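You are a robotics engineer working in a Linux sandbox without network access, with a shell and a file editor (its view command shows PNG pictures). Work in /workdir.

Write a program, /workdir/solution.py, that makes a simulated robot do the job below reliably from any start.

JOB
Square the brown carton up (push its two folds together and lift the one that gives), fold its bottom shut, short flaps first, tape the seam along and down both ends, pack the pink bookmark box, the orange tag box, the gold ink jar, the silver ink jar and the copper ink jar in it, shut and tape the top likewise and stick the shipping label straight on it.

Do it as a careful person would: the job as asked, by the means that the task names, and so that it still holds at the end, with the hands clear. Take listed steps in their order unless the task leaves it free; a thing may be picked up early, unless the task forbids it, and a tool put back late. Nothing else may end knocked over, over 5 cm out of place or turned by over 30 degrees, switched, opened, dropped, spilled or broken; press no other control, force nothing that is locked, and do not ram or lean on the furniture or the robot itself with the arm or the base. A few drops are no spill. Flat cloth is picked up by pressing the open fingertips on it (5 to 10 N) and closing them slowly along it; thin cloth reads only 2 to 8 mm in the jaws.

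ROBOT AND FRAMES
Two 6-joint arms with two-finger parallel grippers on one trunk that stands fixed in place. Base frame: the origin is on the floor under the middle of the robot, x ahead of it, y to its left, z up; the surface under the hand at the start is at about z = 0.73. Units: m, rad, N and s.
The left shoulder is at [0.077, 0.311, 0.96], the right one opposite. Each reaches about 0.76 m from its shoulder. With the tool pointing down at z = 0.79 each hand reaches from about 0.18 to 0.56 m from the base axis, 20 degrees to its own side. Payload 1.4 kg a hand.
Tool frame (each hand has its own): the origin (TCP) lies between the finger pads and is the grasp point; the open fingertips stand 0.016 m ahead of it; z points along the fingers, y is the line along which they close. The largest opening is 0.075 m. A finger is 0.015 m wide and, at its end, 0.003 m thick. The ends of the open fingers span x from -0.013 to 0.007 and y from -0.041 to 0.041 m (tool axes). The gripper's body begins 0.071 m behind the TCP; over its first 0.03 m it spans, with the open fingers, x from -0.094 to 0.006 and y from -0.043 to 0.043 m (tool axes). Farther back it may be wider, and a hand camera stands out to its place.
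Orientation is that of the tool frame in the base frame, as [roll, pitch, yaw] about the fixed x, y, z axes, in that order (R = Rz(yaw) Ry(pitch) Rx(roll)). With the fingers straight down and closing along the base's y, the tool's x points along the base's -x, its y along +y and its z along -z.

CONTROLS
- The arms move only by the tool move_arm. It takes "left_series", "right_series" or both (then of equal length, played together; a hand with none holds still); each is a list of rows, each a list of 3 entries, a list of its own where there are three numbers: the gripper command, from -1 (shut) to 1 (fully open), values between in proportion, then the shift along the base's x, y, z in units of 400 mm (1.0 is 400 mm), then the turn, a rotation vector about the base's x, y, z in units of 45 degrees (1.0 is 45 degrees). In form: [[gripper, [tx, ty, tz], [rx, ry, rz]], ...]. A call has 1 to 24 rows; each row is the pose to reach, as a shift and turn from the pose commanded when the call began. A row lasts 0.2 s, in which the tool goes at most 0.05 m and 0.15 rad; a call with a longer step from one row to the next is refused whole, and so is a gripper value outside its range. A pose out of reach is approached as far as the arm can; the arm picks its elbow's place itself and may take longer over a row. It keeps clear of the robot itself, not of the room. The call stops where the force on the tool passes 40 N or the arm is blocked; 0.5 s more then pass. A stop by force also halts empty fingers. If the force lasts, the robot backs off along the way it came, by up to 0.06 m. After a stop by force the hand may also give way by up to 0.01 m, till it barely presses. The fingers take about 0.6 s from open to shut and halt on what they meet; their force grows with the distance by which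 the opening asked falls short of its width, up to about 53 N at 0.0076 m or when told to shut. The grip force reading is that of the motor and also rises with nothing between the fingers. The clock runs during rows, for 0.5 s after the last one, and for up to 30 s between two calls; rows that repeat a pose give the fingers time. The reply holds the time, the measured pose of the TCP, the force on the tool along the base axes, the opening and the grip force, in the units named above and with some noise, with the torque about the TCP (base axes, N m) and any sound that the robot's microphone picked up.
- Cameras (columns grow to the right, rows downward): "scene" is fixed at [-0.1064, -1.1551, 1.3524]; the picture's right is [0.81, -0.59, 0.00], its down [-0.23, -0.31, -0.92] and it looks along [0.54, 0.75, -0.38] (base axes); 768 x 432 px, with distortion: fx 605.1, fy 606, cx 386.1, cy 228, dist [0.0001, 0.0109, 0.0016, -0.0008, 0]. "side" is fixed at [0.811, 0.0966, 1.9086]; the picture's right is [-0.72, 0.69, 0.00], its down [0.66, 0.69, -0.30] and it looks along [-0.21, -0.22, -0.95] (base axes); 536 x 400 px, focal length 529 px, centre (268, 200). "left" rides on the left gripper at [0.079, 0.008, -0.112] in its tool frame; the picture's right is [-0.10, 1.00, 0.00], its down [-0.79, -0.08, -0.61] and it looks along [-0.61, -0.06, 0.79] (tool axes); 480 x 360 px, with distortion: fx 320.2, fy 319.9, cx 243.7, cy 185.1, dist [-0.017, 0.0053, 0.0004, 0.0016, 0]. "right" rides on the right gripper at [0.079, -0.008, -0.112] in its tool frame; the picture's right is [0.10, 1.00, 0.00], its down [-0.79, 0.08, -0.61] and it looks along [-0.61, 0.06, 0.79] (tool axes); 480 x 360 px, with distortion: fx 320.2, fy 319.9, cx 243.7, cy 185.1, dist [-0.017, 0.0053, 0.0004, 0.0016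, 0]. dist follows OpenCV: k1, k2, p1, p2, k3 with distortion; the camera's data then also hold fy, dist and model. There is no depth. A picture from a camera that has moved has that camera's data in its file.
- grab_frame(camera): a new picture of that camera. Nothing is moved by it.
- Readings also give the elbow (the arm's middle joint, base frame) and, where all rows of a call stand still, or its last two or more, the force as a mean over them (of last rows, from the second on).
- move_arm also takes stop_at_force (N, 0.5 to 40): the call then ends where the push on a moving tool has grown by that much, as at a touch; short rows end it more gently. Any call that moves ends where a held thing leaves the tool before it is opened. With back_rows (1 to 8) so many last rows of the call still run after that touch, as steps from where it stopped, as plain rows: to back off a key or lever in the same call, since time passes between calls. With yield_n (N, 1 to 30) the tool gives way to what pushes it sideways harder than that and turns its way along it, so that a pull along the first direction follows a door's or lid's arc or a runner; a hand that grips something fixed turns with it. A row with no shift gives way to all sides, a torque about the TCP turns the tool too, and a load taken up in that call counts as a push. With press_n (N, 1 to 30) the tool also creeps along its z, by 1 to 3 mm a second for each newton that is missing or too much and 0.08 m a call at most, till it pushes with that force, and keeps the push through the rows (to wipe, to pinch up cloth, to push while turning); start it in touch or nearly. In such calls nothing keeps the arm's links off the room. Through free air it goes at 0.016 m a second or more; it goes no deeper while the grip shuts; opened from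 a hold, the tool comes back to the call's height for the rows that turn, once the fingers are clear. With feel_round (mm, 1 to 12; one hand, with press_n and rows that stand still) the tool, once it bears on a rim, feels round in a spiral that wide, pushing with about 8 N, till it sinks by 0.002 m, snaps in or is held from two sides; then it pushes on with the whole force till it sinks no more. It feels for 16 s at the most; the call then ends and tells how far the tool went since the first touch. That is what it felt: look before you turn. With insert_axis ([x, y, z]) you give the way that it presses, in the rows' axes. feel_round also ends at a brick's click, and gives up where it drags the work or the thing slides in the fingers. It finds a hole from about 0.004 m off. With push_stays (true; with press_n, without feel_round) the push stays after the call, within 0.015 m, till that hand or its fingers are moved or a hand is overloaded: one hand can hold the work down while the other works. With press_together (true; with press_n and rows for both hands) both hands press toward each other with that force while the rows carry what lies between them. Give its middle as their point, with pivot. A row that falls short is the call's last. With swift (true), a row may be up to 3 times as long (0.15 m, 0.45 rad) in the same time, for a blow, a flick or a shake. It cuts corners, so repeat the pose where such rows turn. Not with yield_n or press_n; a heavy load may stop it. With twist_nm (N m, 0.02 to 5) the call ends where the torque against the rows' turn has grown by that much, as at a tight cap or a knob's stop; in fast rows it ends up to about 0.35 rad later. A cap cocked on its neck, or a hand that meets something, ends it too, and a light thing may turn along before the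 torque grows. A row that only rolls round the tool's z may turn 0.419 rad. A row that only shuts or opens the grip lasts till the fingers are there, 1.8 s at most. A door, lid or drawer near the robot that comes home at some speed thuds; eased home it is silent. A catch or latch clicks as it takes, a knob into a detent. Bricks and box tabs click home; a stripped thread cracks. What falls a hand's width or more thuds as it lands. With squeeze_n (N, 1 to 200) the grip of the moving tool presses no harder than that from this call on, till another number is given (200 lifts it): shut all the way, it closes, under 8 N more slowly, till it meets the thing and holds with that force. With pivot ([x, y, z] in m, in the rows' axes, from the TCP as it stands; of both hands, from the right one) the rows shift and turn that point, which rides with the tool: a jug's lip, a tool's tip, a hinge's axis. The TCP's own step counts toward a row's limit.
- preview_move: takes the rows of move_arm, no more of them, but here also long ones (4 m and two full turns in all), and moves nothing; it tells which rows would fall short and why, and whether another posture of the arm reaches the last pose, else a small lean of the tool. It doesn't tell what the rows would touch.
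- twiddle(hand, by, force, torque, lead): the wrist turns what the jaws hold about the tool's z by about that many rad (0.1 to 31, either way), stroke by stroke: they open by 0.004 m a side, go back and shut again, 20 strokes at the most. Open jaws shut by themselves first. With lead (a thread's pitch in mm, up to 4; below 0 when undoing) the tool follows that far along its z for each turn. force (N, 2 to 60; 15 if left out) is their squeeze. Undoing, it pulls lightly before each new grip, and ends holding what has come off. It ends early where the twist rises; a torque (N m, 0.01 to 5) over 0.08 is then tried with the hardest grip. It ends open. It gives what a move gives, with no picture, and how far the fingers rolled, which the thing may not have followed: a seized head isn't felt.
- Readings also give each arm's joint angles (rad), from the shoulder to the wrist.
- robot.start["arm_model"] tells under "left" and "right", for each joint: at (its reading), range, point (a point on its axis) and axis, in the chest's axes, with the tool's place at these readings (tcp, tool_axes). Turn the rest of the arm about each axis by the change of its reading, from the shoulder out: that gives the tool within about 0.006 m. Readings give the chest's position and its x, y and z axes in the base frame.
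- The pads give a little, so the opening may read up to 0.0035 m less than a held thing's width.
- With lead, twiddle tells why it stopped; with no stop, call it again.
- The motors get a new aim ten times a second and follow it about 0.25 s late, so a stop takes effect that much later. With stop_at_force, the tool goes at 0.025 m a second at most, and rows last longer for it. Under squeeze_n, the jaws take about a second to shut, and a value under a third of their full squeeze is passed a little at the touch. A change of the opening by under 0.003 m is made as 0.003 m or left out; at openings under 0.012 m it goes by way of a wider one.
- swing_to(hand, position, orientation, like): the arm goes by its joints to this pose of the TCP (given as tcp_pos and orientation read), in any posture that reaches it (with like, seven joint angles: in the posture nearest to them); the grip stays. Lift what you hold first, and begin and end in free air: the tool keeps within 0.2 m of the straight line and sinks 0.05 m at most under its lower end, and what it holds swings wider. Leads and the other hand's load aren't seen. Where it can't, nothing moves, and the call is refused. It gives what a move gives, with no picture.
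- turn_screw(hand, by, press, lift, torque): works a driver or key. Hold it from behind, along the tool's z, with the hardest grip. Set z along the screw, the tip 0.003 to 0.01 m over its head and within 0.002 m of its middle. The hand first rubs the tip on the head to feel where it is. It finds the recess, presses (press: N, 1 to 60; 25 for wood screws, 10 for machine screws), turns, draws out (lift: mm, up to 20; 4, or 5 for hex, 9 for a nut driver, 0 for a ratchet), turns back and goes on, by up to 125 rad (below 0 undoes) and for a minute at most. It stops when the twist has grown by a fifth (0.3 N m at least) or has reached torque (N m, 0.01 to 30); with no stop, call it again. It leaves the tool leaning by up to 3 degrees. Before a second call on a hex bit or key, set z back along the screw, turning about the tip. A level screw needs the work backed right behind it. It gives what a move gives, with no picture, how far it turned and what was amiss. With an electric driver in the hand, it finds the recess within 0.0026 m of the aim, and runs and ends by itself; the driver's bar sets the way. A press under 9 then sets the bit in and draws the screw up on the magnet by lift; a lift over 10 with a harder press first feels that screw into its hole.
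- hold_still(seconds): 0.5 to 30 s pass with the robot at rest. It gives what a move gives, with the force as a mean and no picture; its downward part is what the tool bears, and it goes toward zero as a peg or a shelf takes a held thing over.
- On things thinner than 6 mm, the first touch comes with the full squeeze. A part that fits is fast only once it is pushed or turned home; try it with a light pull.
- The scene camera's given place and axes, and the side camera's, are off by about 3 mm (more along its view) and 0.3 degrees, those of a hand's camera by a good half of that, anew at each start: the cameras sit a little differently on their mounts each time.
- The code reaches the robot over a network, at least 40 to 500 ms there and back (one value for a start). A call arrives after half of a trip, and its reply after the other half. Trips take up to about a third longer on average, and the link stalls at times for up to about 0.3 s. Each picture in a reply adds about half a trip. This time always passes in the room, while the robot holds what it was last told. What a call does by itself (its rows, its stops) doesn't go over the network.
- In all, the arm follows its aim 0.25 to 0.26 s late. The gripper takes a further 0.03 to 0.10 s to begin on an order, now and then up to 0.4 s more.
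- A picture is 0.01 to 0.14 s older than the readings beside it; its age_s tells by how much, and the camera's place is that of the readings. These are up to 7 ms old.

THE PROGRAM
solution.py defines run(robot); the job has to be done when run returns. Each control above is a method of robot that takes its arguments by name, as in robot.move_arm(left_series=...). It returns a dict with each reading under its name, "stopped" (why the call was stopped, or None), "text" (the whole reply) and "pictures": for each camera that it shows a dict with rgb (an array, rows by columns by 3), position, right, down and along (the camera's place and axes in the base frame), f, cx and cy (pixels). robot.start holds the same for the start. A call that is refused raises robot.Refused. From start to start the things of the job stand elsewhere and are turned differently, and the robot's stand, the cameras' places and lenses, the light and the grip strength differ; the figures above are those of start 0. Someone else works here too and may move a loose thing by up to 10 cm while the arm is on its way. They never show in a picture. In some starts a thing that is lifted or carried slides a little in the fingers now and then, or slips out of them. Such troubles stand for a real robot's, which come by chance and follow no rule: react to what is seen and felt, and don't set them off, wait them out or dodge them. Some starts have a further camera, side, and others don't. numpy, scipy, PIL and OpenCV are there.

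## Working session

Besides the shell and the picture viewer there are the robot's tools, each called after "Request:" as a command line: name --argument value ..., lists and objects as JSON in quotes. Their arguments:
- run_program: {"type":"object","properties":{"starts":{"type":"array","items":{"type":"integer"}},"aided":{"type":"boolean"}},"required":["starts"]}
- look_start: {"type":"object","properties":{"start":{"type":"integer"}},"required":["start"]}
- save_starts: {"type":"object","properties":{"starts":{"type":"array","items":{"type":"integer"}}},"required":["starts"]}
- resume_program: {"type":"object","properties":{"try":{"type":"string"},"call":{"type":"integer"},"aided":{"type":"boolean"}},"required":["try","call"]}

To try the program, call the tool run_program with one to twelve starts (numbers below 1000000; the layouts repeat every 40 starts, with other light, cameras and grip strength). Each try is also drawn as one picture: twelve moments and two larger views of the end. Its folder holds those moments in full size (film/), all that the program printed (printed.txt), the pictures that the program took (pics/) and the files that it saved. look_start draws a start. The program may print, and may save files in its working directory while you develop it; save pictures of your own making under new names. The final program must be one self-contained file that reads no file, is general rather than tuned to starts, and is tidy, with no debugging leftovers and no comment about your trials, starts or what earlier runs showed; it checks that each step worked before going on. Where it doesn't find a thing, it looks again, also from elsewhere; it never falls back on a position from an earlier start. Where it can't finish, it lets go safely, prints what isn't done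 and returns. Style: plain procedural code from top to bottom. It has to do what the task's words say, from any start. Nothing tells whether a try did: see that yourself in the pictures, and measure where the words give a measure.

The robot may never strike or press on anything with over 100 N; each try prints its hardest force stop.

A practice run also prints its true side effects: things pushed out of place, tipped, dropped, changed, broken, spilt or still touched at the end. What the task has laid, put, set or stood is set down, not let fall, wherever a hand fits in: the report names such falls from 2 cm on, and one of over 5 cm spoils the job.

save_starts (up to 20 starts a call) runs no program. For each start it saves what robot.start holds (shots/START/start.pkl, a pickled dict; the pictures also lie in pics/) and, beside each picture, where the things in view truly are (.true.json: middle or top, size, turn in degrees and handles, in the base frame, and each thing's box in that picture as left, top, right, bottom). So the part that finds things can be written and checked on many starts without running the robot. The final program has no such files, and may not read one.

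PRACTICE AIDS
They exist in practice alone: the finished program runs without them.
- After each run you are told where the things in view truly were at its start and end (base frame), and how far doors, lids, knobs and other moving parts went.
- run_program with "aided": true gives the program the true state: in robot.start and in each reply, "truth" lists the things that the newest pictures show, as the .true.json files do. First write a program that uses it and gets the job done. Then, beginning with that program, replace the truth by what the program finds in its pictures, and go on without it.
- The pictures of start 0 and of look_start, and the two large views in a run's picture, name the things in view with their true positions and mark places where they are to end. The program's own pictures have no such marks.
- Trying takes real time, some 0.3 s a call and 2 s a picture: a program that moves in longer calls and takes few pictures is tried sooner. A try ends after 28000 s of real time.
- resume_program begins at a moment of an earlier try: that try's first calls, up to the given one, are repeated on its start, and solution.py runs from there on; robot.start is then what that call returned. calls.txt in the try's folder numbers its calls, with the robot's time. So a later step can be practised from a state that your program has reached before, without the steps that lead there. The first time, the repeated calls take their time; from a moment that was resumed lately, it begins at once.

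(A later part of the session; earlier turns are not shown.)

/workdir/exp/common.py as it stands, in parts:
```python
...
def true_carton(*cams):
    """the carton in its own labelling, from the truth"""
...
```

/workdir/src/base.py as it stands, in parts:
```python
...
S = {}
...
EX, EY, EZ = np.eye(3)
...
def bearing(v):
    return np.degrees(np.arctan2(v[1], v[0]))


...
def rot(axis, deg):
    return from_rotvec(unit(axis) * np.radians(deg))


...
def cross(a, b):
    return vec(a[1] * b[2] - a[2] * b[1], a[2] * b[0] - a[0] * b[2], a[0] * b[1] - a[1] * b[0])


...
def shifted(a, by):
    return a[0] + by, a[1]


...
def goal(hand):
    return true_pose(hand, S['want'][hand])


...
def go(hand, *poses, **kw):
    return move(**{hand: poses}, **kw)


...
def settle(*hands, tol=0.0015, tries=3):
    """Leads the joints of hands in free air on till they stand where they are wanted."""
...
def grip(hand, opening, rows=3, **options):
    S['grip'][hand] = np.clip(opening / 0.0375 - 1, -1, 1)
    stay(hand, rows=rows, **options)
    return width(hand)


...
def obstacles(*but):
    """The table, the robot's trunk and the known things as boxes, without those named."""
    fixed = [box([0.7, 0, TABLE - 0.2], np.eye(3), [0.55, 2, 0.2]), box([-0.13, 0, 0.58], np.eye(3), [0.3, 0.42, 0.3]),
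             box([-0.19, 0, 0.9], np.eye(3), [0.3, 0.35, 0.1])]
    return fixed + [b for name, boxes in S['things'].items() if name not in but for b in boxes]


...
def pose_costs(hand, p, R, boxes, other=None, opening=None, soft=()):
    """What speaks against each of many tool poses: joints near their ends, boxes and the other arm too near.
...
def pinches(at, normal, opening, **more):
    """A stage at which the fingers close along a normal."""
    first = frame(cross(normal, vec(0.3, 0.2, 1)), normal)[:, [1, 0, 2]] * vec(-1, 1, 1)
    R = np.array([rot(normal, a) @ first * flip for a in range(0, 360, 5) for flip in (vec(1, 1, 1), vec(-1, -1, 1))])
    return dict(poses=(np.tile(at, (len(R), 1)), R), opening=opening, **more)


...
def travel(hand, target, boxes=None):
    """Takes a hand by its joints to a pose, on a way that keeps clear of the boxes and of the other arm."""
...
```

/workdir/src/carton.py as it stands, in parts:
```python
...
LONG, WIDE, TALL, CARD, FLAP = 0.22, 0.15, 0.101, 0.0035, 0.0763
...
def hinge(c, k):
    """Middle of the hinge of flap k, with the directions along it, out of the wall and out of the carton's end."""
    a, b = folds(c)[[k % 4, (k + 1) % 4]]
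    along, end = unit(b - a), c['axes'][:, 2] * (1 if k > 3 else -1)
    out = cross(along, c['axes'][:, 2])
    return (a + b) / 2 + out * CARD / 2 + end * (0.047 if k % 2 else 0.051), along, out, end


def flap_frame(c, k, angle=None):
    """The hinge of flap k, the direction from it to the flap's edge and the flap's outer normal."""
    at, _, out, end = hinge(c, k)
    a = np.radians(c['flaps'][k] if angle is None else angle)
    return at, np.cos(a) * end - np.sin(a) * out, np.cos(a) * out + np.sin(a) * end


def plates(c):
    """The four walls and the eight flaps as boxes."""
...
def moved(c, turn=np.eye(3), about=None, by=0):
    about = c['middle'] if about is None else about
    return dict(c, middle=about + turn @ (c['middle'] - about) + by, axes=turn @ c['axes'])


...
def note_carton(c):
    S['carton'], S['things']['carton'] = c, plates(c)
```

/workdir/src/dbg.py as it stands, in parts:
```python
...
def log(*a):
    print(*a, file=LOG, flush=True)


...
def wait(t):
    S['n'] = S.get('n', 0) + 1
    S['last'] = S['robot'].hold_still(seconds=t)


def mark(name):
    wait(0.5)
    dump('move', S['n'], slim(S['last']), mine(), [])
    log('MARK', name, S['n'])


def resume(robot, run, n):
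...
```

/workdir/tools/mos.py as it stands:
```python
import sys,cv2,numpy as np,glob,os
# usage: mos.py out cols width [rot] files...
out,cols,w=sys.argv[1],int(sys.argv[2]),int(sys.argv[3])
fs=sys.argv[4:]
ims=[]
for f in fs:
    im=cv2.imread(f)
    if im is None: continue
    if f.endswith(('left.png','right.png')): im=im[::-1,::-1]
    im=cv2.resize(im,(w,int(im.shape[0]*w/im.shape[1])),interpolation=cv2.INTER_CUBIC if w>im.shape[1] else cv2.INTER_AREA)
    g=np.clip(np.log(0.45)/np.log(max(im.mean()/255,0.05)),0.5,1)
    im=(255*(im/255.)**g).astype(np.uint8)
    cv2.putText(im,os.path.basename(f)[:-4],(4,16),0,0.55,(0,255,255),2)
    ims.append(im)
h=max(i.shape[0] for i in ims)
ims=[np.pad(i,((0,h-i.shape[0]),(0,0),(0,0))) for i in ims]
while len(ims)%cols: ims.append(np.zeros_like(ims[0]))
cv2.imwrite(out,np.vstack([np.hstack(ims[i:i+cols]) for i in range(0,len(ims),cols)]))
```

```bash
cd /workdir && cat src/carton.py src/flaps.py src/dbg.py exp/common.py exp/a2.py exp/a1.py
```

```text
# ---------------------------------------------------------------- the carton's model

LONG, WIDE, TALL, CARD, FLAP = 0.22, 0.15, 0.101, 0.0035, 0.0763


def carton(middle, axes, opened, flaps):
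    """Axes: along the long walls, across them, bottom to top. Flaps: four at the bottom, four at the top, in degrees inward."""
    return {'middle': np.asarray(middle, float), 'axes': axes, 'opened': float(opened), 'flaps': np.asarray(flaps, float)}


def folds(c):
    """The middles of the four folds; wall k runs from fold k to the next, and walls 0 and 2 are the long ones."""
    u, v, _ = c['axes'].T
    half = WIDE / 2 * (np.sin(np.radians(c['opened'])) * v - np.cos(np.radians(c['opened'])) * u)
    return c['middle'] + np.array([-LONG / 2 * u - half, LONG / 2 * u - half, LONG / 2 * u + half, -LONG / 2 * u + half])


def hinge(c, k):
    """Middle of the hinge of flap k, with the directions along it, out of the wall and out of the carton's end."""
    a, b = folds(c)[[k % 4, (k + 1) % 4]]
    along, end = unit(b - a), c['axes'][:, 2] * (1 if k > 3 else -1)
    out = cross(along, c['axes'][:, 2])
    return (a + b) / 2 + out * CARD / 2 + end * (0.047 if k % 2 else 0.051), along, out, end


def flap_frame(c, k, angle=None):
    """The hinge of flap k, the direction from it to the flap's edge and the flap's outer normal."""
    at, _, out, end = hinge(c, k)
    a = np.radians(c['flaps'][k] if angle is None else angle)
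    return at, np.cos(a) * end - np.sin(a) * out, np.cos(a) * out + np.sin(a) * end


def plates(c):
    """The four walls and the eight flaps as boxes."""
    walls, flaps = [], []
    for k in range(8):
        at, along, out, end = hinge(c, k)
        _, reach, normal = flap_frame(c, k)
        half = (WIDE if k % 2 else LONG) / 2
        flaps.append(box(at + reach * FLAP / 2, np.stack([along, reach, normal], 1), [half - 0.003, FLAP / 2, CARD / 2]))
        if k < 4:
            walls.append(box(at - end * ((at - c['middle']) @ end), np.stack([along, end, out], 1), [half, TALL / 2, CARD / 2]))
    return walls + flaps


def moved(c, turn=np.eye(3), about=None, by=0):
    about = c['middle'] if about is None else about
    return dict(c, middle=about + turn @ (c['middle'] - about) + by, axes=turn @ c['axes'])


def corners(boxes):
    signs = np.array([[x, y, z] for x in (-1, 1) for y in (-1, 1) for z in (-1, 1)])
    return np.vstack([middle + (signs * half) @ axes.T for middle, axes, half in boxes])


def on_table(c):
    return moved(c, by=(TABLE - corners(plates(c))[:, 2].min()) * EZ)


def note_carton(c):
    S['carton'], S['things']['carton'] = c, plates(c)


# ---------------------------------------------------------------- folding the flaps

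def bent(c, flaps, angle):
    angles = c['flaps'].copy()
    angles[list(flaps)] = angle
    return dict(c, flaps=angles)


def flap_stage(c, k, side, radius=0.055):
    """The shut fingertips on the outside of flap k, side being the shift along its hinge."""
    at, reach, normal = flap_frame(c, k)
    boxes = plates(c)
    return touches(at + radius * reach + CARD / 2 * normal + side * hinge(c, k)[1], -normal,
                   boxes=obstacles('carton') + boxes[:4 + k] + boxes[5 + k:], soft=[boxes[4 + k]])


def fold(flap, angles):
    """Folds one flap with each of the hands named through these angles, and returns the hands' poses."""
    c = S['carton']
    states, ways, other = [bent(c, flap.values(), a) for a in angles], {}, [S['want']['left']] * len(angles)
    for hand in sorted(flap, reverse=True):
        S['grip'][hand] = -1
        other = [None] * len(angles) if len(flap) == 2 and hand == 'right' else other
        options = [plan(hand, [dict(flap_stage(s, flap[hand], side), other=q) for s, q in zip(states, other)]) for side in (-0.025, 0, 0.025)]
        ways[hand], cost = min(options, key=lambda o: o[1])
        log('fold', hand, [round(float(o[1]), 1) for o in options], [(R[:, 2].round(1), R[:, 0].round(1)) for p, R in ways[hand][::len(states) - 1]])
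        other = [joints(hand, *p) for p in ways[hand]]
    normal = {h: [flap_frame(s, k)[2] for s in states] for h, k in flap.items()}
    for hand in flap:
        travel(hand, shifted(ways[hand][0], 0.025 * normal[hand][0]))
    settle(*flap, tries=1)
    for i in range(len(states)):
        move(**{h: [ways[h][i] + (-min(angles[i] / 30, 1.5) * normal[h][i],)] for h in flap}, step=0.012, turn=0.1, rest=0)
        if i % 2 == 0: true_carton('scene')
    note_carton(states[-1])
    return ways


def let_rise(ways, count):
    """Goes back over the last poses of a fold, a little above them, so that the flaps spring back gently."""
    move(**{h: [shifted(p, 0.006 * (i + 1) * EZ) + (np.zeros(3),) for i, p in enumerate(way[-2:-2 - count:-1])] for h, way in ways.items()}, step=0.012, turn=0.1, rest=0)
    move(**{h: [shifted(goal(h), 0.03 * EZ - 0.02 * goal(h)[1][:, 2])] for h in ways})


def fold_short(end):
    c = S['carton']
    flaps = sorted((4 * end + 1, 4 * end + 3), key=lambda k: -hinge(c, k)[0][1])
    let_rise(fold(dict(zip(HANDS, flaps)), (0, 25, 50, 75, 95)), 2)
    note_carton(true_carton('scene', 'side'))
    travel('left', tip_at([.3, .05, 1.0], frame(lean(-45, 45), -EZ)))
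    for k in flaps[::-1]:
        ways = fold({'right': k}, (45, 70, 95, 118, 140))
        wait(1)
        true_carton('scene', 'side')
        let_rise(ways, 2)
        note_carton(true_carton('scene', 'side'))
import pickle
REC = open('rec.pkl', 'wb')
LOG = open('log.txt', 'w')
np.set_printoptions(precision=4, suppress=True, linewidth=200, legacy='1.25')


def log(*a):
    print(*a, file=LOG, flush=True)


def slim(r):
    return {k: v for k, v in r.items() if k != 'pictures'}


def dump(*a):
    pickle.dump(a, REC)
    REC.flush()


def mine():
    return {k: v for k, v in S.items() if k not in ('robot', 'last', 'axes', 'n', 'cache')}


def trace(r, plan):
    S['n'] = S.get('n', 0) + 1
    dump('move', S['n'], slim(r), mine(), list(plan))
    for h in plan:
        g, G = goal(h)
        log('  #%d %s' % (S['n'], h[0]), (tip(h) * 1000).round(0), 'e', ((tip(h) - g - G @ S['point'][h]) * 1000).round(0), 'F', np.round(r[h + '_wrist_force']), 'w%.1f/%.0f' % (1000 * r[h + '_gripper_width'], r[h + '_finger_force']), (r['stopped'] or '')[:70])
    for line in r['text'].split('\n'):
        if not line.startswith(('t:', 'stop', 'left_', 'right_', 'chest', 'left joints', 'right joints')) and line:
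            log('     !', line)


def snap(*cams):
    for cam in cams:
        S['n'] = S.get('n', 0) + 1
        r = S['robot'].grab_frame(camera=cam)
        dump('snap', S['n'], cam, r['pictures'][cam], slim(S['last']), r.get('truth'), {h: np.copy(S['fault'][h]) for h in HANDS})
        if r.get('truth'):
            S['last']['truth'] = r['truth']
    return r['pictures'][cam]


def truth():
    t = S['last'].get('truth') or []
    t = t['things'] if isinstance(t, dict) else t
    return {x['name']: x for x in t}


def state(tag=''):
    t = truth()
    log('   >', '#%d' % S['n'], tag, '; '.join('%s %s' % (n[13:].replace(' flap', '').replace('bottom', 'b').replace('top', 't'), x['now']) for n, x in sorted(t.items()) if 'now' in x and abs(x['now']) > 0.5), [(x['centre'], x['yaw'], x['tilt']) for n, x in t.items() if n == 'brown carton'])


def wait(t):
    S['n'] = S.get('n', 0) + 1
    S['last'] = S['robot'].hold_still(seconds=t)


def mark(name):
    wait(0.5)
    dump('move', S['n'], slim(S['last']), mine(), [])
    log('MARK', name, S['n'])


def resume(robot, run, n):
    begin(robot)
    f = open('/workdir/runs/%s/rec.pkl' % run, 'rb')
    while True:
        try:
            r = pickle.load(f)
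        except EOFError:
            break
        if r[0] == 'move' and r[1] <= n:
            S.update(r[3])
    S['n'] = n
    log('resumed', run, n, robot.start.get('t'))



def fault37():
    S['fault']['right'] = np.r_[np.radians([-0.2,-0.4,1.4,1.1,-0.8,5.7]), .0105-.0002,0,-.0007, np.radians([-.2,-.35])]
    S['fault']['left'] = np.r_[np.radians([0.6,2.0,-0.9,4.9,-2.0,8.2]), .0155-.001,.001,-.001, np.radians([-.35,-1.4])]

def lean(az, tilt):
    a, t = np.radians([az, tilt])
    return vec(np.cos(a) * np.sin(t), np.sin(a) * np.sin(t), -np.cos(t))

SIDES = ('front', 'left', 'back', 'right')

def true_carton(*cams):
    """the carton in its own labelling, from the truth"""
    t = dict(truth())
    for cam in cams:
        snap(cam); t.update(truth())
    c = S.get('own') or carton([0, 0, 0], np.eye(3), 2, np.zeros(8))
    c = carton([0, 0, 0], np.eye(3), c['opened'], c['flaps'].copy())
    for n, s, o in (('back', -1, 180), ('left', 1, 0), ('right', 1, 0)):
        if 'brown carton %s wall' % n in t: c['opened'] = o + s * t['brown carton %s wall' % n]['now']
    names = ['brown carton %s wall' % s for s in SIDES] + ['brown carton %s %s flap' % (s, e) for e in ('bottom', 'top') for s in SIDES]
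    names[0] = 'brown carton'
    for k in range(8):
        if names[4 + k] in t: c['flaps'][k] = t[names[4 + k]]['now']
    P, Q = [], []
    for i, (n, b) in enumerate(zip(names, plates(c))):
        if n in t:
            P.append(b[0]); Q.append(t[n]['centre'])
            if i > 3: P.append(hinge(c, i - 4)[0]); Q.append(t[n]['pivot'])
    P, Q = np.array(P), np.array(Q)
    R = Rotation.align_vectors(Q - Q.mean(0), P - P.mean(0))[0].as_matrix()
    c.update(axes=R, middle=Q.mean(0) - R @ P.mean(0))
    S['own'] = c
    log('   > #%d carton' % S.get('n', 0), (c['middle'] * 1000).round(0), 'u', R[:, 0].round(2), 'w', R[:, 2].round(2), 'open %.0f' % c['opened'], c['flaps'].round(0), 'fit %.1f n%d' % (1000 * np.abs(P @ R.T + c['middle'] - Q).max(), len(P)))
    return c

def yawed(deg):
    return rot(EZ, deg)

def true_things(t):
    for n, k in (('pink bookmark box', 'pink'), ('orange tag box', 'orange'), ('gold ink jar', 'gold'), ('silver ink jar', 'silver'), ('copper ink jar', 'copper')):
        if n in t: S['things'][k] = [box(t[n]['centre'], yawed(t[n]['yaw']), vec(*t[n]['size']) / 2)]

def things37():
    S['things'].update(pink=[box([.385,.105,.746], yawed(-90), [.08,.028,.012])], orange=[box([.47,.105,.75], yawed(-90), [.055,.0275,.016])],
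        gold=[box([.548,.169,.754], np.eye(3), [.02,.02,.02])], silver=[box([.548,.105,.754], np.eye(3), [.02,.02,.02])], copper=[box([.548,.041,.754], np.eye(3), [.02,.02,.02])],
        tray=[box([.465,.105,.735], np.eye(3), [.125,.1,.005])], feeder=[box([.70,.04,.768], np.eye(3), [.075,.05,.038])],
        gun=[box([.569,-.545,.758], yawed(10), [.056,.056,.028]), box([.45,-.59,.755], yawed(10), [.07,.012,.02]), box([.66,-.57,.758], yawed(10), [.03,.03,.028])],
        board=[box([.85,-.2,.85], np.eye(3), [.1,.25,.15])])

def run(robot):
    resume(robot, '037_start37', 64)
    go('right', shifted(goal('right'), .03 * EZ))
    fold_short(0)
    note_carton(true_carton('scene', 'side'))
    mark('short')

def run(robot):
    begin(robot); fault37(); things37()
    note_carton(true_carton())
    square_up(vec(.45, -.245, 0), 120)
    note_carton(true_carton('scene'))
    mark('squared')
    stand_up(0, vec(.46, -.22, 0), 10)
    note_carton(true_carton('scene'))
    mark('tipped')
```

Request:
resume_program --try "037_start37" --call 64 --aided true

```text
start 37: the program ran to its end; ended at 155 s after 54 calls; force stops 0; side effects: none; picture: runs/038_start37/film.png
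truly, at the start (base frame, m): brown carton middle [0.46, -0.155, 0.732], turned -90.0 degrees; pink bookmark box middle [0.385, 0.105, 0.746], turned -90.0 degrees; brown carton inside top [0.415, -0.155, 0.808], turned -90.0 degrees; orange tag box middle [0.47, 0.105, 0.75], turned -90.0 degrees; gold ink jar middle [0.548, 0.169, 0.754], turned -90.0 degrees; silver ink jar middle [0.548, 0.105, 0.754], turned -90.0 degrees; copper ink jar middle [0.548, 0.041, 0.754], turned -90.0 degrees; shipping label middle [0.677, 0.04, 0.805], turned -90.0 degrees; brown carton left bottom flap middle [0.375, -0.12, 0.738], turned to 0.0 degrees (shut 90.0, open 0.0); brown carton front bottom flap middle [0.371, -0.155, 0.732], turned to 0.0 degrees (shut 90.0, open 0.0); brown carton left wall middle [0.46, -0.12, 0.738], turned to 2.0 degrees (shut 90.0, open 0.0); brown carton back bottom flap middle [0.371, -0.305, 0.741], turned to 0.0 degrees (shut 90.0, open 0.0); brown carton right bottom flap middle [0.375, -0.34, 0.734], turned to -0.0 degrees (shut 90.0, open 0.0); brown carton back wall middle [0.46, -0.305, 0.741], turned to 178.0 degrees (shut 90.0, open 0.0); brown carton left top flap middle [0.545, -0.12, 0.738], turned to 0.0 degrees (shut 90.0, open 0.0); brown carton right wall middle [0.46, -0.34, 0.734], turned to 2.0 degrees (shut 90.0, open 0.0)
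truly, at the end (base frame, m): brown carton middle [0.525, -0.165, 0.856], turned 161.0 degrees; pink bookmark box middle [0.385, 0.105, 0.746], turned -90.0 degrees; brown carton inside top [0.499, -0.238, 0.901], turned 161.0 degrees; orange tag box middle [0.47, 0.105, 0.75], turned -90.0 degrees; gold ink jar middle [0.548, 0.169, 0.754], turned -90.0 degrees; silver ink jar middle [0.548, 0.105, 0.754], turned -90.0 degrees; copper ink jar middle [0.548, 0.041, 0.754], turned -90.0 degrees; shipping label middle [0.677, 0.04, 0.805], turned -90.0 degrees; brown carton right bottom flap middle [0.364, -0.18, 0.941], turned to -0.0 degrees (shut 90.0, open 0.0); brown carton back bottom flap middle [0.413, -0.27, 0.945], turned to -0.2 degrees (shut 90.0, open 0.0); brown carton front bottom flap middle [0.525, -0.164, 0.945], turned to -1.4 degrees (shut 90.0, open 0.0); brown carton right wall middle [0.364, -0.18, 0.856], turned to 61.8 degrees (shut 90.0, open 0.0); brown carton back wall middle [0.413, -0.27, 0.856], turned to 118.2 degrees (shut 90.0, open 0.0); brown carton left bottom flap middle [0.575, -0.256, 0.941], turned to -1.4 degrees (shut 90.0, open 0.0); brown carton left wall middle [0.574, -0.256, 0.856], turned to 61.8 degrees (shut 90.0, open 0.0); brown carton right top flap middle [0.364, -0.18, 0.772], turned to -0.0 degrees (shut 90.0, open 0.0)
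truly, parts that move: brown carton left bottom flap turns from 90 (shut) to 0 (open) degrees: 0 at the start, -1.9 to 8.6 on the way, -1.4 at the end; brown carton front bottom flap turns from 90 (shut) to 0 (open) degrees: 0 at the start, -7.1 to 0.2 on the way, -1.4 at the end; brown carton left wall turns from 90 (shut) to 0 (open) degrees: 2 at the start, 2 to 84.6 on the way, 61.8 at the end; brown carton back bottom flap turns from 90 (shut) to 0 (open) degrees: 0 at the start, -0.2 to 0 on the way, -0.2 at the end; brown carton right bottom flap turns from 90 (shut) to 0 (open) degrees: -0 at the start, -4.1 to 4.8 on the way, -0 at the end; brown carton back wall turns from 90 (shut) to 0 (open) degrees: 178 at the start, 95.4 to 178 on the way, 118.2 at the end; brown carton left top flap turns from 90 (shut) to 0 (open) degrees: 0 at the start, 0 to 0 on the way, 0 at the end; brown carton right wall turns from 90 (shut) to 0 (open) degrees: 2 at the start, 2 to 84.6 on the way, 61.8 at the end
```

```bash
cd /workdir && cat src/square.py src/turn.py; cat lg.sh last.sh m.sh
```

```text
# ---------------------------------------------------------------- squaring the carton up

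FACE = vec(0.007, 0, 0.016)


def stop_pose(foot, u, lean, tilt, height):
    """The left fingers as a stop at the carton's left fold."""
    return touching(foot + height * EZ, rot(cross(u, EZ), -lean) @ rot(u, -tilt) @ frame(-EZ, cross(EZ, u)), -EZ)


def lifter_pose(foot, u, opened, lean, tilt):
    """The flat of the right fingers leaning over the fold that gives."""
    a = np.radians(opened)
    fold = foot - LONG * u + WIDE * (np.sin(a) * EZ - np.cos(a) * u) - min(opened / 15, 1) * (0.002 * EZ + 0.003 * u)
    return tip_at(fold + 0.001 * EZ, rot(cross(u, EZ), -lean) @ frame(-EZ, u) @ rot(EX, tilt), FACE)


def diagonal_push(u, opened, force, down):
    a = np.radians(opened)
    slope = min(np.tan(0.6 * a), WIDE * np.sin(a) / (LONG + WIDE * np.cos(a))) if opened < 90 else 0.7
    return -force * u - down * EZ, force * (u - slope * EZ)


def square_up(place, yaw):
    c, boxes = S['carton'], obstacles('carton')[1:]
    u = c['axes'][:, 0]
    foot, u2 = folds(c)[1] * vec(1, 1, 0) + TABLE * EZ + 0.001 * u, heading(yaw)
    foot2 = place + TABLE * EZ + LONG / 2 * u2
    S['point']['right'] = FACE
    (stop, _), cost = easiest('left', [((lean - 20) / 40 + abs(tilt - 5) / 40, [(*stop_pose(foot, u, lean, tilt, h), lean, tilt) for h in (0, 0.04)])
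                                       for lean in (20, 30, 40) for tilt in (5, 15, 25, 35)], boxes, 0)
    lifter, cost2 = easiest('right', [(abs(tilt) / 40, [(*lifter_pose(foot, u, a, 14, tilt), tilt) for a in (0, 75)]) for tilt in range(-40, 41, 10)], boxes, 0)
    lean, tilt, spin = stop[2], stop[3], lifter[0][2]
    late, cost3 = easiest('right', [(abs(t) / 80, [(*lifter_pose(foot2, u2, a, l, t), t) for a, l in ((75, 5), (100, 14), (135, 25))]) for t in range(-50, 51, 10)], boxes, 0)
    log('square', lean, tilt, spin, late[0][2], cost, cost2, cost3)

    def at(gap, height, rise):
        return dict(left=[stop_pose(foot + gap * u, u, lean, tilt, height)], right=[shifted(lifter_pose(foot, u, 0, 14, spin), rise * EZ - gap * u)])

    for hand, way in at(0.02, 0.04, 0.04).items():
        S['grip'][hand] = -1
        travel(hand, way[0])
    move(**at(0.014, 0.008, 0.009), step=0.015)
    settle(*HANDS, tries=2)
    move(**at(0.014, -0.004, 0), step=0.003)
    push(left=-3 * EZ)
    move(**at(0, -0.002, 0), step=0.003)
    push(left=-8 * u - 3 * EZ, right=6 * u)
    go('right', *at(0, 0, 0.023)['right'], step=0.005)
    push(left=-26 * u - 8 * EZ, right=26 * u)
    for opened, force in ((15, 26), (20, 22), (25, 18), (30, 15), (40, 10), (50, 7), (60, 5), (75, 4)):
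        left, right = diagonal_push(u, opened, force, 2 + force / 5)
        move(left=[stop_pose(foot, u, lean, tilt, -0.002) + (left,)], right=[lifter_pose(foot, u, opened, 14, spin) + (right,)], step=0.01, rest=0)
    true_carton('scene')

    def bent(t, opened, force, off=0):
        way = heading(bearing(u) + t * wrap(yaw - bearing(u)))
        left, right = diagonal_push(way, opened, force, 0)
        late_lean = np.interp(opened, [80, 100, 135], [14 - 9 * t, 14, 25])
        return dict(left=[stop_pose(foot + (foot2 - foot) * t, way, max(lean, np.interp(opened, [75, 90], [0, 62])), tilt + (5 - tilt) * t, np.interp(opened, [75, 90], [0.004, 0.02])) + (left,)],
                    right=[shifted(lifter_pose(foot + (foot2 - foot) * t, way, opened, late_lean, spin + (late[0][2] - spin) * t), off * EZ) + (right,)])

    for t, opened in ((0.1, 75), (0.4, 75), (0.7, 75), (1, 75), (1, 90), (1, 105), (1, 120), (1, 135)):
        move(**bent(t, opened, 4), step=0.01, rest=0)
        if opened in (75, 135): true_carton('scene')
    wait(2)
    for opened, off in ((120, 0), (105, 0.002), (95, 0.008), (90, 0.018)):
        move(**bent(1, opened, 0, off), step=0.01, rest=0)
    move(left=[shifted(goal('left'), 0.04 * u2 + 0.03 * EZ)], right=[shifted(goal('right'), 0.01 * EZ - 0.04 * u2)])
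    S['point']['right'] = TIP


# ---------------------------------------------------------------- turning the carton over

def clasp_spots(c, spot, across):
    """The two places on opposite walls where the fingertips meet the carton, each with the way into the wall."""
    u, v, w = c['axes'].T
    slant = unit(folds(c)[2] - folds(c)[1])
    if across == 0:
        middle, reach, normal = c['middle'] + spot[1] * slant + spot[2] * w, (LONG / 2 + CARD) * u, cross(slant, w)
    else:
        middle, reach, normal = c['middle'] + spot[0] * u + spot[2] * w, (WIDE / 2 + CARD) * v * (slant @ v), v
    return {1: (middle + reach, -normal), -1: (middle - reach, normal)}


def carry(states, spot, across, force=5):
    """Clasps the carton between the two hands' fingertips and takes them where they are in each of the states."""
    line = [c['axes'][:, across] for c in states]
    side = {'left': 1 if sum(line)[1] > 0 else -1}
    side['right'] = -side['left']
    ways, inward = {}, {}
    for hand in HANDS:
        S['grip'][hand], stages = -1, []
        for i, c in enumerate(states):
            at, into = clasp_spots(c, spot, across)[side[hand]]
            stages.append(touches(at, into, boxes=obstacles('carton'), soft=plates(c), turn=rot(EZ, bearing(line[i]) - bearing(line[i - 1]))))
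        ways[hand], cost = plan(hand, stages)
        inward[hand] = [-side[hand] * d for d in line]
        log('carry', hand, round(cost, 1), [(R[:, 2].round(2), R[:, 0].round(1)) for p, R in ways[hand][::len(states) - 1]])
    for hand in HANDS:
        travel(hand, shifted(ways[hand][0], -0.025 * inward[hand][0]))
    settle(*HANDS, tries=1)
    move(**{h: [shifted(ways[h][0], -0.002 * inward[h][0])] for h in HANDS}, step=0.01, rest=0)
    move(**{h: [ways[h][0] + (force * inward[h][0],)] for h in HANDS})
    true_carton('scene')
    for i in range(1, len(states)):
        move(**{h: [ways[h][i] + (force * inward[h][i] + 0.5 * EZ,)] for h in HANDS}, step=0.015, turn=0.08)
        t = true_carton('scene'); log('   fingers in carton', [(1000 * t['axes'].T @ (tip(h) - t['middle'])).round(0) for h in HANDS])
    push(left=np.zeros(3), right=np.zeros(3))
    move(**{h: [shifted(ways[h][-1], -0.03 * inward[h][-1])] for h in HANDS}, step=0.015)
    note_carton(states[-1])


def tipping(c, spot, axis, angle, place, yaw):
    """States of a carton that is lifted at a spot, swings about a level axis and is set down at a place, turned by yaw."""
    def state(share, swung, turned, lift):
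        s = on_table(moved(c, rot(EZ, yaw * turned) @ rot(axis, angle * swung)))
        start, end = c['middle'] + c['axes'] @ spot, place + rot(EZ, yaw) @ rot(axis, angle) @ c['axes'] @ spot
        return moved(s, by=(start + (end - start) * share - s['middle'] - s['axes'] @ spot) * vec(1, 1, 0) + lift * EZ)

    return [c, state(0, 0.25, 0, 0), state(0, 0.5, 0, 0), state(0, 0.75, 0, 0.004), state(0.4, 0.9, 0.4, 0.01), state(0.8, 1, 0.8, 0.012), state(1, 1, 1, -0.002)]


def swinging(c, axis, angle, place, yaw):
    """States of a carton that is lifted, tipped about a level axis, turned by yaw and set down at a place."""
    def state(share, lift):
        s = on_table(moved(c, rot(EZ, yaw * share ** 1.5) @ rot(axis, angle * min(1, 1.15 * share))))
        return moved(s, by=(place - c['middle']) * vec(1, 1, 0) * share + lift * EZ)

    count = int(max(abs(angle), abs(yaw)) / 20) + 2
    return [c] + [state(i / count, 0.018) for i in range(count + 1)] + [state(1, 0)]


def flap_holds(hand, states, flaps):
    """The easiest way to take the carton through its states by one of these flaps: cost and tool poses."""
    best, c, boxes = (np.inf, None), states[0], obstacles('carton')
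    for k in flaps:
        at, reach, normal = flap_frame(c, k)
        spots = [at + reach * (FLAP - 0.018) + hinge(c, k)[1] * side for side in (-0.025, 0, 0.025)]
        p, R = [np.concatenate(part) for part in zip(*[pinches(spot, normal, 0)['poses'] for spot in spots])]
        cost = sum(pose_costs(hand, p - back * R[..., 2], R, boxes + plates(c), None, 0.035) for back in (0, 0.06))
        p, R, cost = p[cost < 20], R[cost < 20], cost[cost < 20]
        way = [(s['middle'] + (p - c['middle']) @ c['axes'] @ s['axes'].T, s['axes'] @ c['axes'].T @ R) for s in states]
        if len(cost):
            cost = cost + np.max([pose_costs(hand, p, R, boxes) for p, R in way + [(way[-1][0] - 0.06 * way[-1][1][..., 2], way[-1][1])]], 0)
            i = cost.argmin()
            best = min(best, (cost[i], [(p[i], R[i]) for p, R in way]), key=lambda b: b[0])
    return best


def take_round(choices, flaps):
    """Takes the carton by a flap through the easiest of several lists of states."""
    (cost, way), states = min(((flap_holds('right', states, flaps), states) for states in choices), key=lambda b: b[0][0])
    log('round', cost, [i for i, s in enumerate(choices) if s is states], way and [way[i][1][:, 2].round(2) for i in (0, -1)])
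    S['grip']['right'] = 0.035 / 0.0375 - 1
    travel('right', shifted(way[0], -0.06 * way[0][1][:, 2]))
    settle('right', tries=1)
    go('right', way[0], step=0.02)
    grip('right', 0, rows=4, squeeze_n=15)
    go('right', *way[1:-1], step=0.02, turn=0.1)
    true_carton('scene')
    go('right', shifted(way[-1], -0.003 * EZ), step=0.006)
    grip('right', 0.035, squeeze_n=200)
    go('right', shifted(way[-1], -0.06 * way[-1][1][:, 2]))
    note_carton(states[-1])


def stand_up(end, place):
    """Stands the lying carton at a place with this end up."""
    c = S['carton']
    axis = cross(hinge(c, 4 * end)[3], EZ)
    take_round([swinging(c, axis, 90, place, yaw) for yaw in range(-150, -90, 10)], range(4 * end, 4 * end + 4))


def slew(end, place, yaw):
    """Brings the standing carton to a place, its long walls along yaw."""
    c = S['carton']
    take_round([swinging(c, EX, 0, place, wrap(yaw - bearing(c['axes'][:, 0]), 180))], range(4 * end, 4 * end + 4))
#!/bin/bash
cd /workdir; d=$(ls -d runs/* | tail -1); echo $d; grep -E "${1:-.}" $d/log.txt | cut -c1-170 | tail -${2:-200}
#!/bin/bash
# last.sh [cols] [width] [grep pattern]
cd /workdir; d=$(ls -d runs/* | tail -1); echo $d
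python3 tools/mos.py v/a.png ${1:-4} ${2:-480} $(ls $d/pics/*png | grep -v /000_ | grep -E "${3:-.}")
#!/bin/bash
cd /workdir; ./mk.sh src/base.py src/dbg.py src/carton.py exp/common.py $(for f in square turn flaps gun pack label; do [ -f src/$f.py ] && echo src/$f.py; done) exp/$1.py
```

```bash
cd /workdir && ./lg.sh . 120; tail -5 runs/038_start37/printed.txt; ./last.sh 4 480 scene
```

```text
runs/038_start37
resumed 037_start37 64 99.8
  #65 r [ 390. -143. 1009.] e [-3.  1.  1.] F [-0. -0. -3.] w35.1/0 
fold right [0.0, 0.0, 0.0] [(array([ 0.4, -0.2, -0.9]), array([-0.4,  0.8, -0.4])), (array([ 0.4, -0.2, -0.9]), array([-0.4,  0.8, -0.4]))]
fold left [0.0, 0.1, 0.3] [(array([ 0.4, -0.8, -0.3]), array([-0.2,  0.3, -0.9])), (array([ 0.4, -0.8, -0.3]), array([-0.2,  0.3, -0.9]))]
travel left 0.003 [0.02 0.02]
  #66 l [ 373. -117.  952.] e [ 1.  0. -6.] F [-1. -1. -2.] w0.0/45 
travel right 0.002 [0.018 0.012]
  #67 r [ 582. -325.  956.] e [-3. -1. -3.] F [-5. -0. -2.] w0.0/45 
  #68 l [ 372. -118.  956.] e [-0. -0. -3.] F [-1. -1. -3.] w0.0/45 
  #68 r [ 584. -323.  957.] e [-0.  1. -2.] F [-4. -0. -0.] w0.0/44 
  #69 l [ 384. -138.  960.] e [1. 2. 1.] F [-3.  3.  0.] w0.0/44 
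  #69 r [ 577. -305.  954.] e [ 3. -3. -5.] F [ 6. -0.  3.] w0.0/45 
   > #70 carton [ 473. -215.  856.] u [ 0.66 -0.75 -0.  ] w [-0.  0. -1.] open 77 [ 0.  2.  0.  2.  1.  0.  0. -0.] fit 0.8 n14
  #71 l [ 391. -159.  952.] e [-3.  3. -2.] F [-2.  4.  0.] w0.0/45 
  #71 r [ 573. -282.  954.] e [10. -2. -3.] F [ 5. -2.  2.] w0.0/45 
  #72 l [ 396. -182.  949.] e [-6. -3.  7.] F [-4.  6.  2.] w0.0/44 
  #72 r [ 571. -267.  954.] e [17. -6. 10.] F [ 6. -2.  4.] w0.0/45 
   > #73 carton [ 437. -242.  856.] u [ 0.98 -0.22 -0.  ] w [-0.  0. -1.] open 46 [-3.  7. -0.  1.  1.  0.  0. -0.] fit 0.9 n14
  #74 l [ 399. -199.  946.] e [ -8. -10.  22.] F [-6.  6.  5.] w0.0/44 
  #74 r [ 575. -261.  954.] e [ 27. -13.  30.] F [ 5. -2.  9.] w0.0/44 
  #75 l [ 403. -209.  943.] e [ -6. -16.  37.] F [-4.  4.  6.] w0.0/45 
  #75 r [ 572. -258.  933.] e [ 25. -12.  30.] F [ 2. -3.  7.] w0.0/44 
   > #76 carton [ 437. -236.  856.] u [ 1.   -0.06  0.  ] w [ 0. -0. -1.] open 23 [-7.  9. -0.  1.  1.  0.  0. -0.] fit 0.9 n14
  #77 r [ 557. -263.  960.] e [ 3. -2.  4.] F [-5. -1. -2.] w0.0/45 
  #77 l [ 398. -180.  946.] e [-4. -1. -8.] F [ 2. -3. -0.] w0.0/45 
  #78 r [ 545. -257. 1003.] e [-0. -1. -1.] F [-1. -1. -1.] w0.0/45 
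  #78 l [ 391. -163.  991.] e [-2. -1. -0.] F [ 1. -2. -0.] w0.0/45 
   > #80 carton [ 447. -225.  861.] u [ 0.99 -0.11 -0.04] w [-0.04  0.03 -1.  ] open 60 [-1.  1. -0. -0.  1.  0.  0. -0.] fit 0.7 n14
travel left 0.003 [-0.001  0.073]
  #81 l [ 301.   51. 1000.] e [ 1.  1. -0.] F [ 1. -2.  2.] w0.0/45 
fold right [1.0, 0.2, 0.0] [(array([ 0.3, -0. , -0.9]), array([-0.9,  0. , -0.3])), (array([ 0.3, -0. , -0.9]), array([-0.9,  0. , -0.3]))]
travel right 0.003 [0.016 0.003]
  #82 r [ 532. -250.  964.] e [-2.  1. -1.] F [-5. -0. -2.] w0.0/45 
  #83 r [ 535. -250.  969.] e [1. 2. 3.] F [-6.  0. -2.] w0.0/45 
  #84 r [ 510. -238.  941.] e [-9.  2. -7.] F [5. 0. 2.] w0.0/45 
   > #85 carton [ 458. -213.  856.] u [ 0.96 -0.27  0.  ] w [ 0. -0. -1.] open 61 [-2.  1. -0. -0.  1.  0.  0. -0.] fit 0.8 n14
  #86 r [ 497. -231.  921.] e [-9. -0. -9.] F [5. 0. 1.] w0.0/45 
  #87 r [ 494. -229.  895.] e [ -6.  -2. -10.] F [5. 0. 0.] w0.0/45 
   > #88 carton [ 458. -213.  856.] u [ 0.96 -0.27  0.  ] w [ 0. -0. -1.] open 61 [-2.  1. -0. -0.  1.  0.  0. -0.] fit 0.8 n14
  #89 r [ 505. -232.  884.] e [ 2. -2.  2.] F [0. 1. 3.] w0.0/45 
  #90 r [ 520. -240.  872.] e [ 8. -5.  6.] F [-0.  1.  2.] w0.0/45 
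   > #91 carton [ 472. -220.  859.] u [ 0.95 -0.32 -0.03] w [-0.02  0.02 -1.  ] open 62 [-2. -2. -0. -0.  1.  0. -1. -0.] fit 0.8 n15
   > #94 carton [ 471. -220.  859.] u [ 0.95 -0.32 -0.03] w [-0.02  0.02 -1.  ] open 62 [-2. -2. -0. -0.  1.  0. -1. -0.] fit 0.8 n16
  #95 r [ 500. -230.  910.] e [ 0. -3. -6.] F [-0. -1. -2.] w0.0/45 
  #96 r [ 493. -229.  964.] e [-0. -2. -1.] F [ 0. -0. -2.] w0.0/45 
   > #98 carton [ 469. -218.  856.] u [ 0.94 -0.33  0.  ] w [ 0. -0. -1.] open 62 [-1. -1. -0. -0.  1.  0. -1. -0.] fit 0.9 n16
fold right [1.3, 0.6, 0.2] [(array([ 0.2, -0. , -1. ]), array([-0.9,  0.3, -0.2])), (array([ 0.2, -0. , -1. ]), array([-0.9,  0.3, -0.2]))]
travel right 0.003 [0.051 0.006]
  #99 r [ 390. -178.  960.] e [-4. -2. -3.] F [3. 1. 1.] w0.0/45 
  #100 r [ 393. -177.  960.] e [-1. -1. -3.] F [-2. -2. -2.] w0.0/45 
  #101 r [ 411. -190.  945.] e [ 5. -0. -1.] F [0. 0. 2.] w0.0/45 
   > #102 carton [ 469. -218.  856.] u [ 0.94 -0.33 -0.  ] w [-0. -0. -1.] open 62 [-1. -1. -0. -0.  1.  0.  0. -0.] fit 0.8 n16
  #103 r [ 417. -200.  922.] e [ 0.  0. -2.] F [1. 1. 2.] w0.0/44 
  #104 r [ 417. -201.  899.] e [-3.  3. -2.] F [-0.  1.  2.] w0.0/45 
   > #105 carton [ 469. -218.  856.] u [ 0.94 -0.33 -0.  ] w [-0. -0. -1.] open 62 [-1. -1. -0. -0.  1.  0.  0. -0.] fit 0.8 n16
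  #106 r [ 412. -199.  879.] e [-5.  2. -3.] F [ 1. -0.  1.] w0.0/45 
  #107 r [ 403. -192.  862.] e [-7.  1. -4.] F [ 2. -0.  1.] w0.0/45 
   > #108 carton [ 469. -218.  856.] u [ 0.94 -0.33  0.  ] w [-0. -0. -1.] open 62 [-1. -1. -0. -0.  1.  0.  0. -0.] fit 0.8 n16
   > #111 carton [ 469. -218.  856.] u [ 0.94 -0.33  0.  ] w [-0. -0. -1.] open 62 [-1. -1. -0. -0.  1.  0.  0. -0.] fit 0.8 n16
  #112 r [ 419. -203.  911.] e [-0.  0. -2.] F [-0.  1. -2.] w0.0/45 
  #113 r [ 417. -203.  967.] e [1. 0. 3.] F [-1. -1. -1.] w0.0/45 
   > #115 carton [ 469. -218.  856.] u [ 0.94 -0.33 -0.  ] w [-0. -0. -1.] open 62 [-1. -1. -0. -0.  1.  0.  0. -0.] fit 0.9 n14
   > #117 carton [ 469. -218.  856.] u [ 0.94 -0.33 -0.  ] w [-0. -0. -1.] open 62 [-1. -1. -0. -0.  1.  0.  0. -0.] fit 0.9 n14
MARK short 118
runs/038_start37
```

View /workdir/v/a.png

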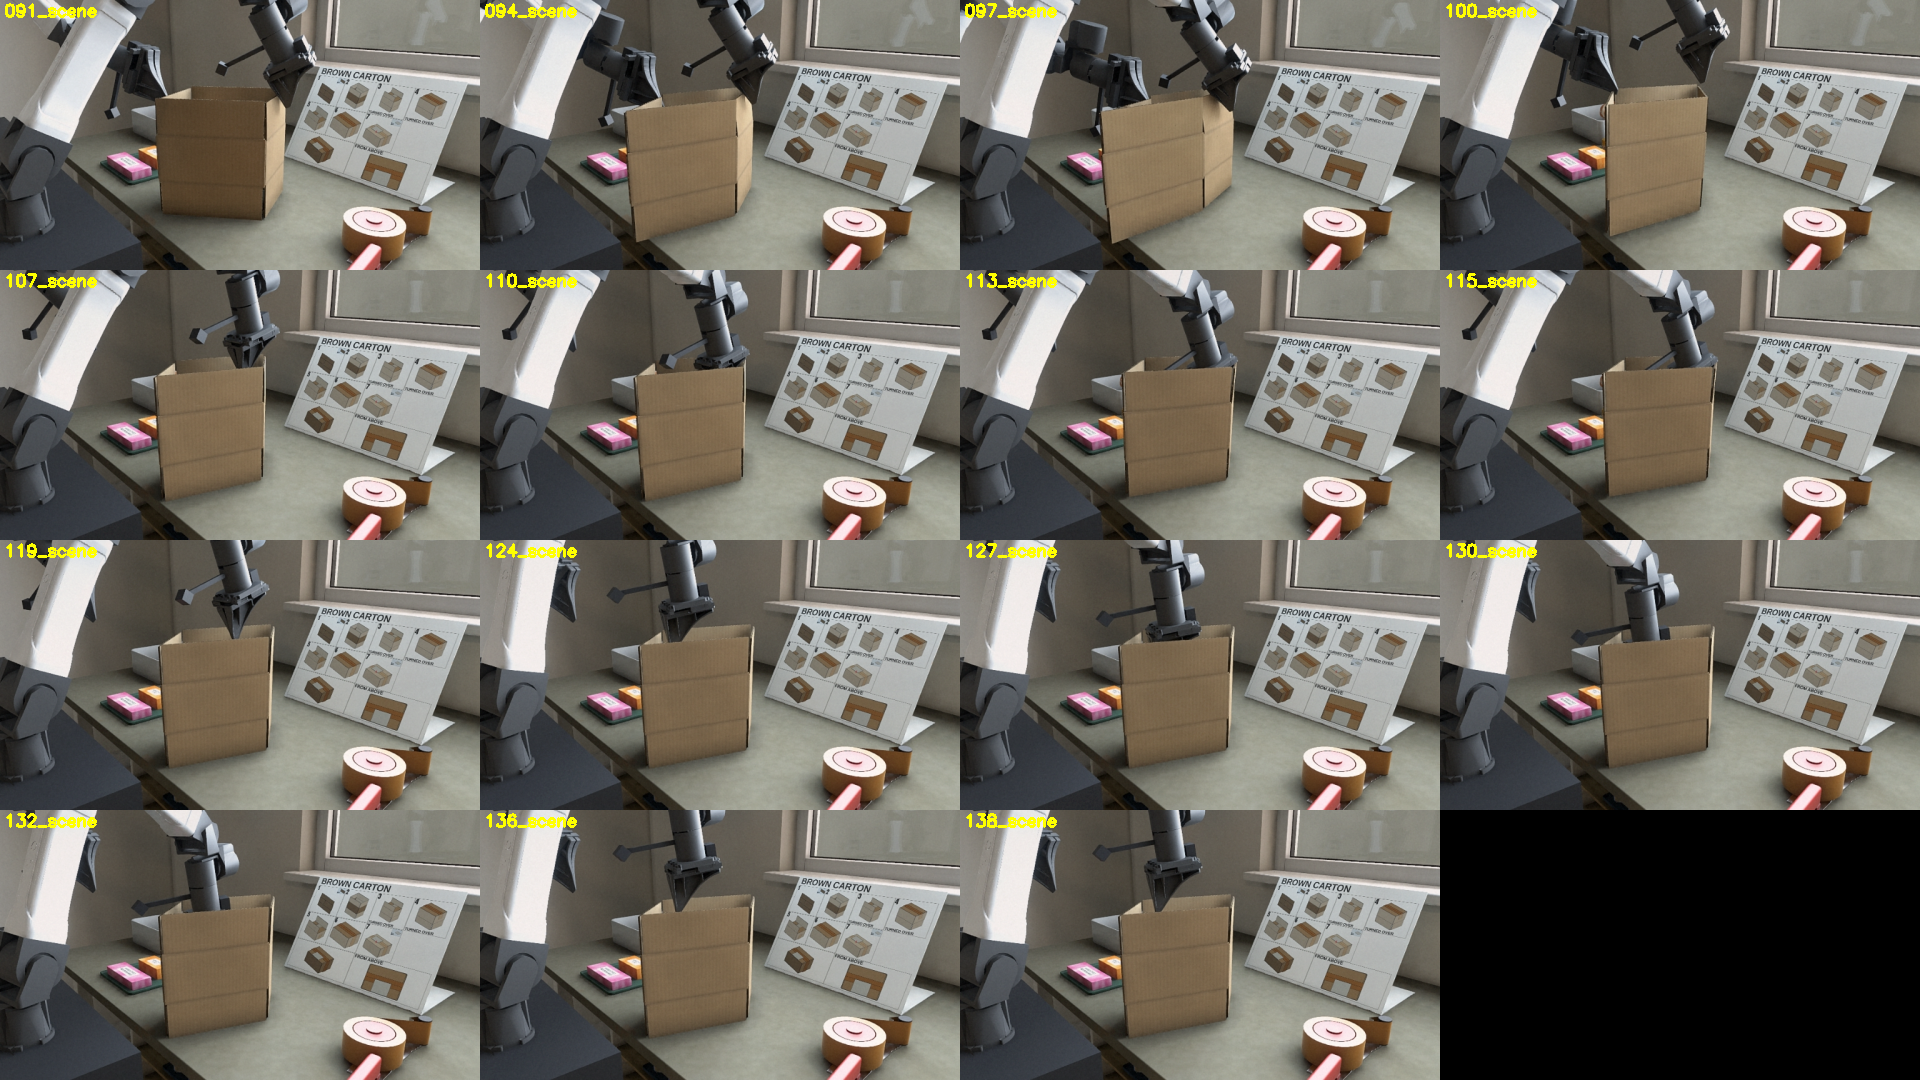

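```bash
cd /workdir && cp src/flaps.py old/flaps_v1.py && cat >> src/flaps.py <<'EOF'


def squared(c, k, yaw=None):
    """The carton once it is square, wall k having kept its middle."""
    s = dict(c, opened=90.0)
    return moved(s, by=hinge(c, k)[0] - hinge(s, k)[0])


def tuck_way(c, k, steps):
    """The easiest way to fold flap k with the right hand, through steps of flap angle, hand angle and opening."""
    at, reach, normal = flap_frame(c, k, 0)
    axis, along = cross(normal, reach), hinge(c, k)[1]
    spots = [reach * (FLAP - 0.012) + along * side for side in np.arange(-0.045, 0.046, 0.015)]
    p0, R0 = [np.concatenate(part) for part in zip(*[pinches(spot, normal, 0)['poses'] for spot in spots])]
    keep = R0[..., 2] @ reach < -0.7
    p0, R0 = p0[keep], R0[keep]
    boxes = obstacles('carton') + [b for i, b in enumerate(plates(c)) if i != 4 + k]
    way, costs = [], []
    for flap, hand, opening in steps:
        R = rot(axis, hand) @ R0
        p = at + (p0 + 0.016 * R0[..., 2] + CARD / 2 * normal) @ rot(axis, flap).T - 0.016 * R[..., 2] - opening / 2 * rot(axis, hand) @ normal
        way.append((p, R))
        costs.append(pose_costs('right', p, R, boxes, None, opening))
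    cost = np.max(costs, 0)
    i = cost.argmin()
    log('tuck', k, np.array(costs)[:, i].round(1), (p0[i] @ along).round(3), R0[i][:, 2].round(2), R0[i][:, 0].round(2))
    return [(p[i], R[i]) for p, R in way]
EOF
cat > exp/a2.py <<'EOF'

def tuck(k, first):
    c = S['carton']
    s = squared(c, k)
    steps = [(0, 0, CARD), (15, 15, CARD), (30, 30, CARD), (50, 50, CARD), (55, 50, .04), (70, 35, .04), (90, 20, .04), (115, 10, .04), (140, 10, .04)]
    way = tuck_way(s, k, steps)
    turn = rot(EZ, bearing(hinge(c, k)[1]) - bearing(hinge(s, k)[1]))
    at = hinge(c, k)[0]
    start = at + turn @ (way[0][0] - at), turn @ way[0][1]
    S['grip']['right'] = 0.04 / 0.0375 - 1
    travel('right', shifted(start, -0.05 * start[1][:, 2]))
    settle('right', tries=1)
    go('right', start, step=0.02)
    grip('right', 0, rows=4, squeeze_n=15)
    true_carton('scene')
    go('right', way[0] + (-2 * EZ,), turn=0.05)
    true_carton('scene')
    for w in way[1:4]:
        go('right', w, turn=0.08)
        true_carton('scene')
    if first:
        S['grip']['right'] = 0.04 / 0.0375 - 1
        go('right', way[3] + (0 * EZ,), options=dict(squeeze_n=200))
        true_carton('scene')
        go('right', shifted(way[2], -0.04 * way[2][1][:, 2]), step=0.01)
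        true_carton('scene')
        go('right', shifted(way[2], -0.0 * way[2][1][:, 2]), way[3], step=0.01)
        true_carton('scene')
    S['grip']['right'] = 0.04 / 0.0375 - 1
    go('right', way[4] + (-EZ,), step=0.006, options=dict(squeeze_n=200))
    true_carton('scene')
    for i, w in enumerate(way[5:]):
        go('right', w, step=0.012, turn=0.08)
        true_carton('scene')
    wait(1)
    go('right', way[-2] + (0 * EZ,), shifted(way[-3], 0.01 * EZ), shifted(way[-3], 0.06 * EZ), step=0.012)
    note_carton(true_carton('scene', 'side'))
    wait(3)
    note_carton(true_carton('scene', 'side'))

def run(robot):
    resume(robot, '037_start37', 64)
    go('right', shifted(goal('right'), .03 * EZ))
    tuck(1, True)
    tuck(3, False)
    mark('short')
EOF
./m.sh a2 && python3 tools/dry.py 037_start37 64; grep -E "tuck|travel|Trouble" /tmp/dry/log.txt
```

```text
tuck 1 [1.8 0.  0.  1.6 1.6 1.6 1.6 1.6 1.6] 0.045 [ 0.14  0.11 -0.98] [-0.76 -0.62 -0.18]
travel right 0.003 [0.02  0.013]Traceback (most recent call last):
  File "/workdir/tools/dry.py", line 43, in <module>
    runpy.run_path('/workdir/solution.py')['run'](r)
    ~~~~~~~~~~~~~~~~~~~~~~~~~~~~~~~~~~~~~~~~~~~~~^^^
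  File "/workdir/solution.py", line 968, in run
    tuck(1, True)
    ~~~~^^^^^^^^^
  File "/workdir/solution.py", line 935, in tuck
    travel('right', shifted(start, -0.05 * start[1][:, 2]))
    ~~~~~~^^^^^^^^^^^^^^^^^^^^^^^^^^^^^^^^^^^^^^^^^^^^^^^^^
  File "/workdir/solution.py", line 464, in travel
    if not play({hand: [(q, np.zeros(3)) for q in joint_line(best[1], 0.1)[1:]] + [(q1, np.zeros(3))]}):
           ~~~~^^^^^^^^^^^^^^^^^^^^^^^^^^^^^^^^^^^^^^^^^^^^^^^^^^^^^^^^^^^^^^^^^^^^^^^^^^^^^^^^^^^^^^^^
  File "/workdir/solution.py", line 217, in play
    raise Trouble('a pose is out of the %s arm\'s reach' % h)
<run_path>.Trouble: a pose is out of the right arm's reach
```

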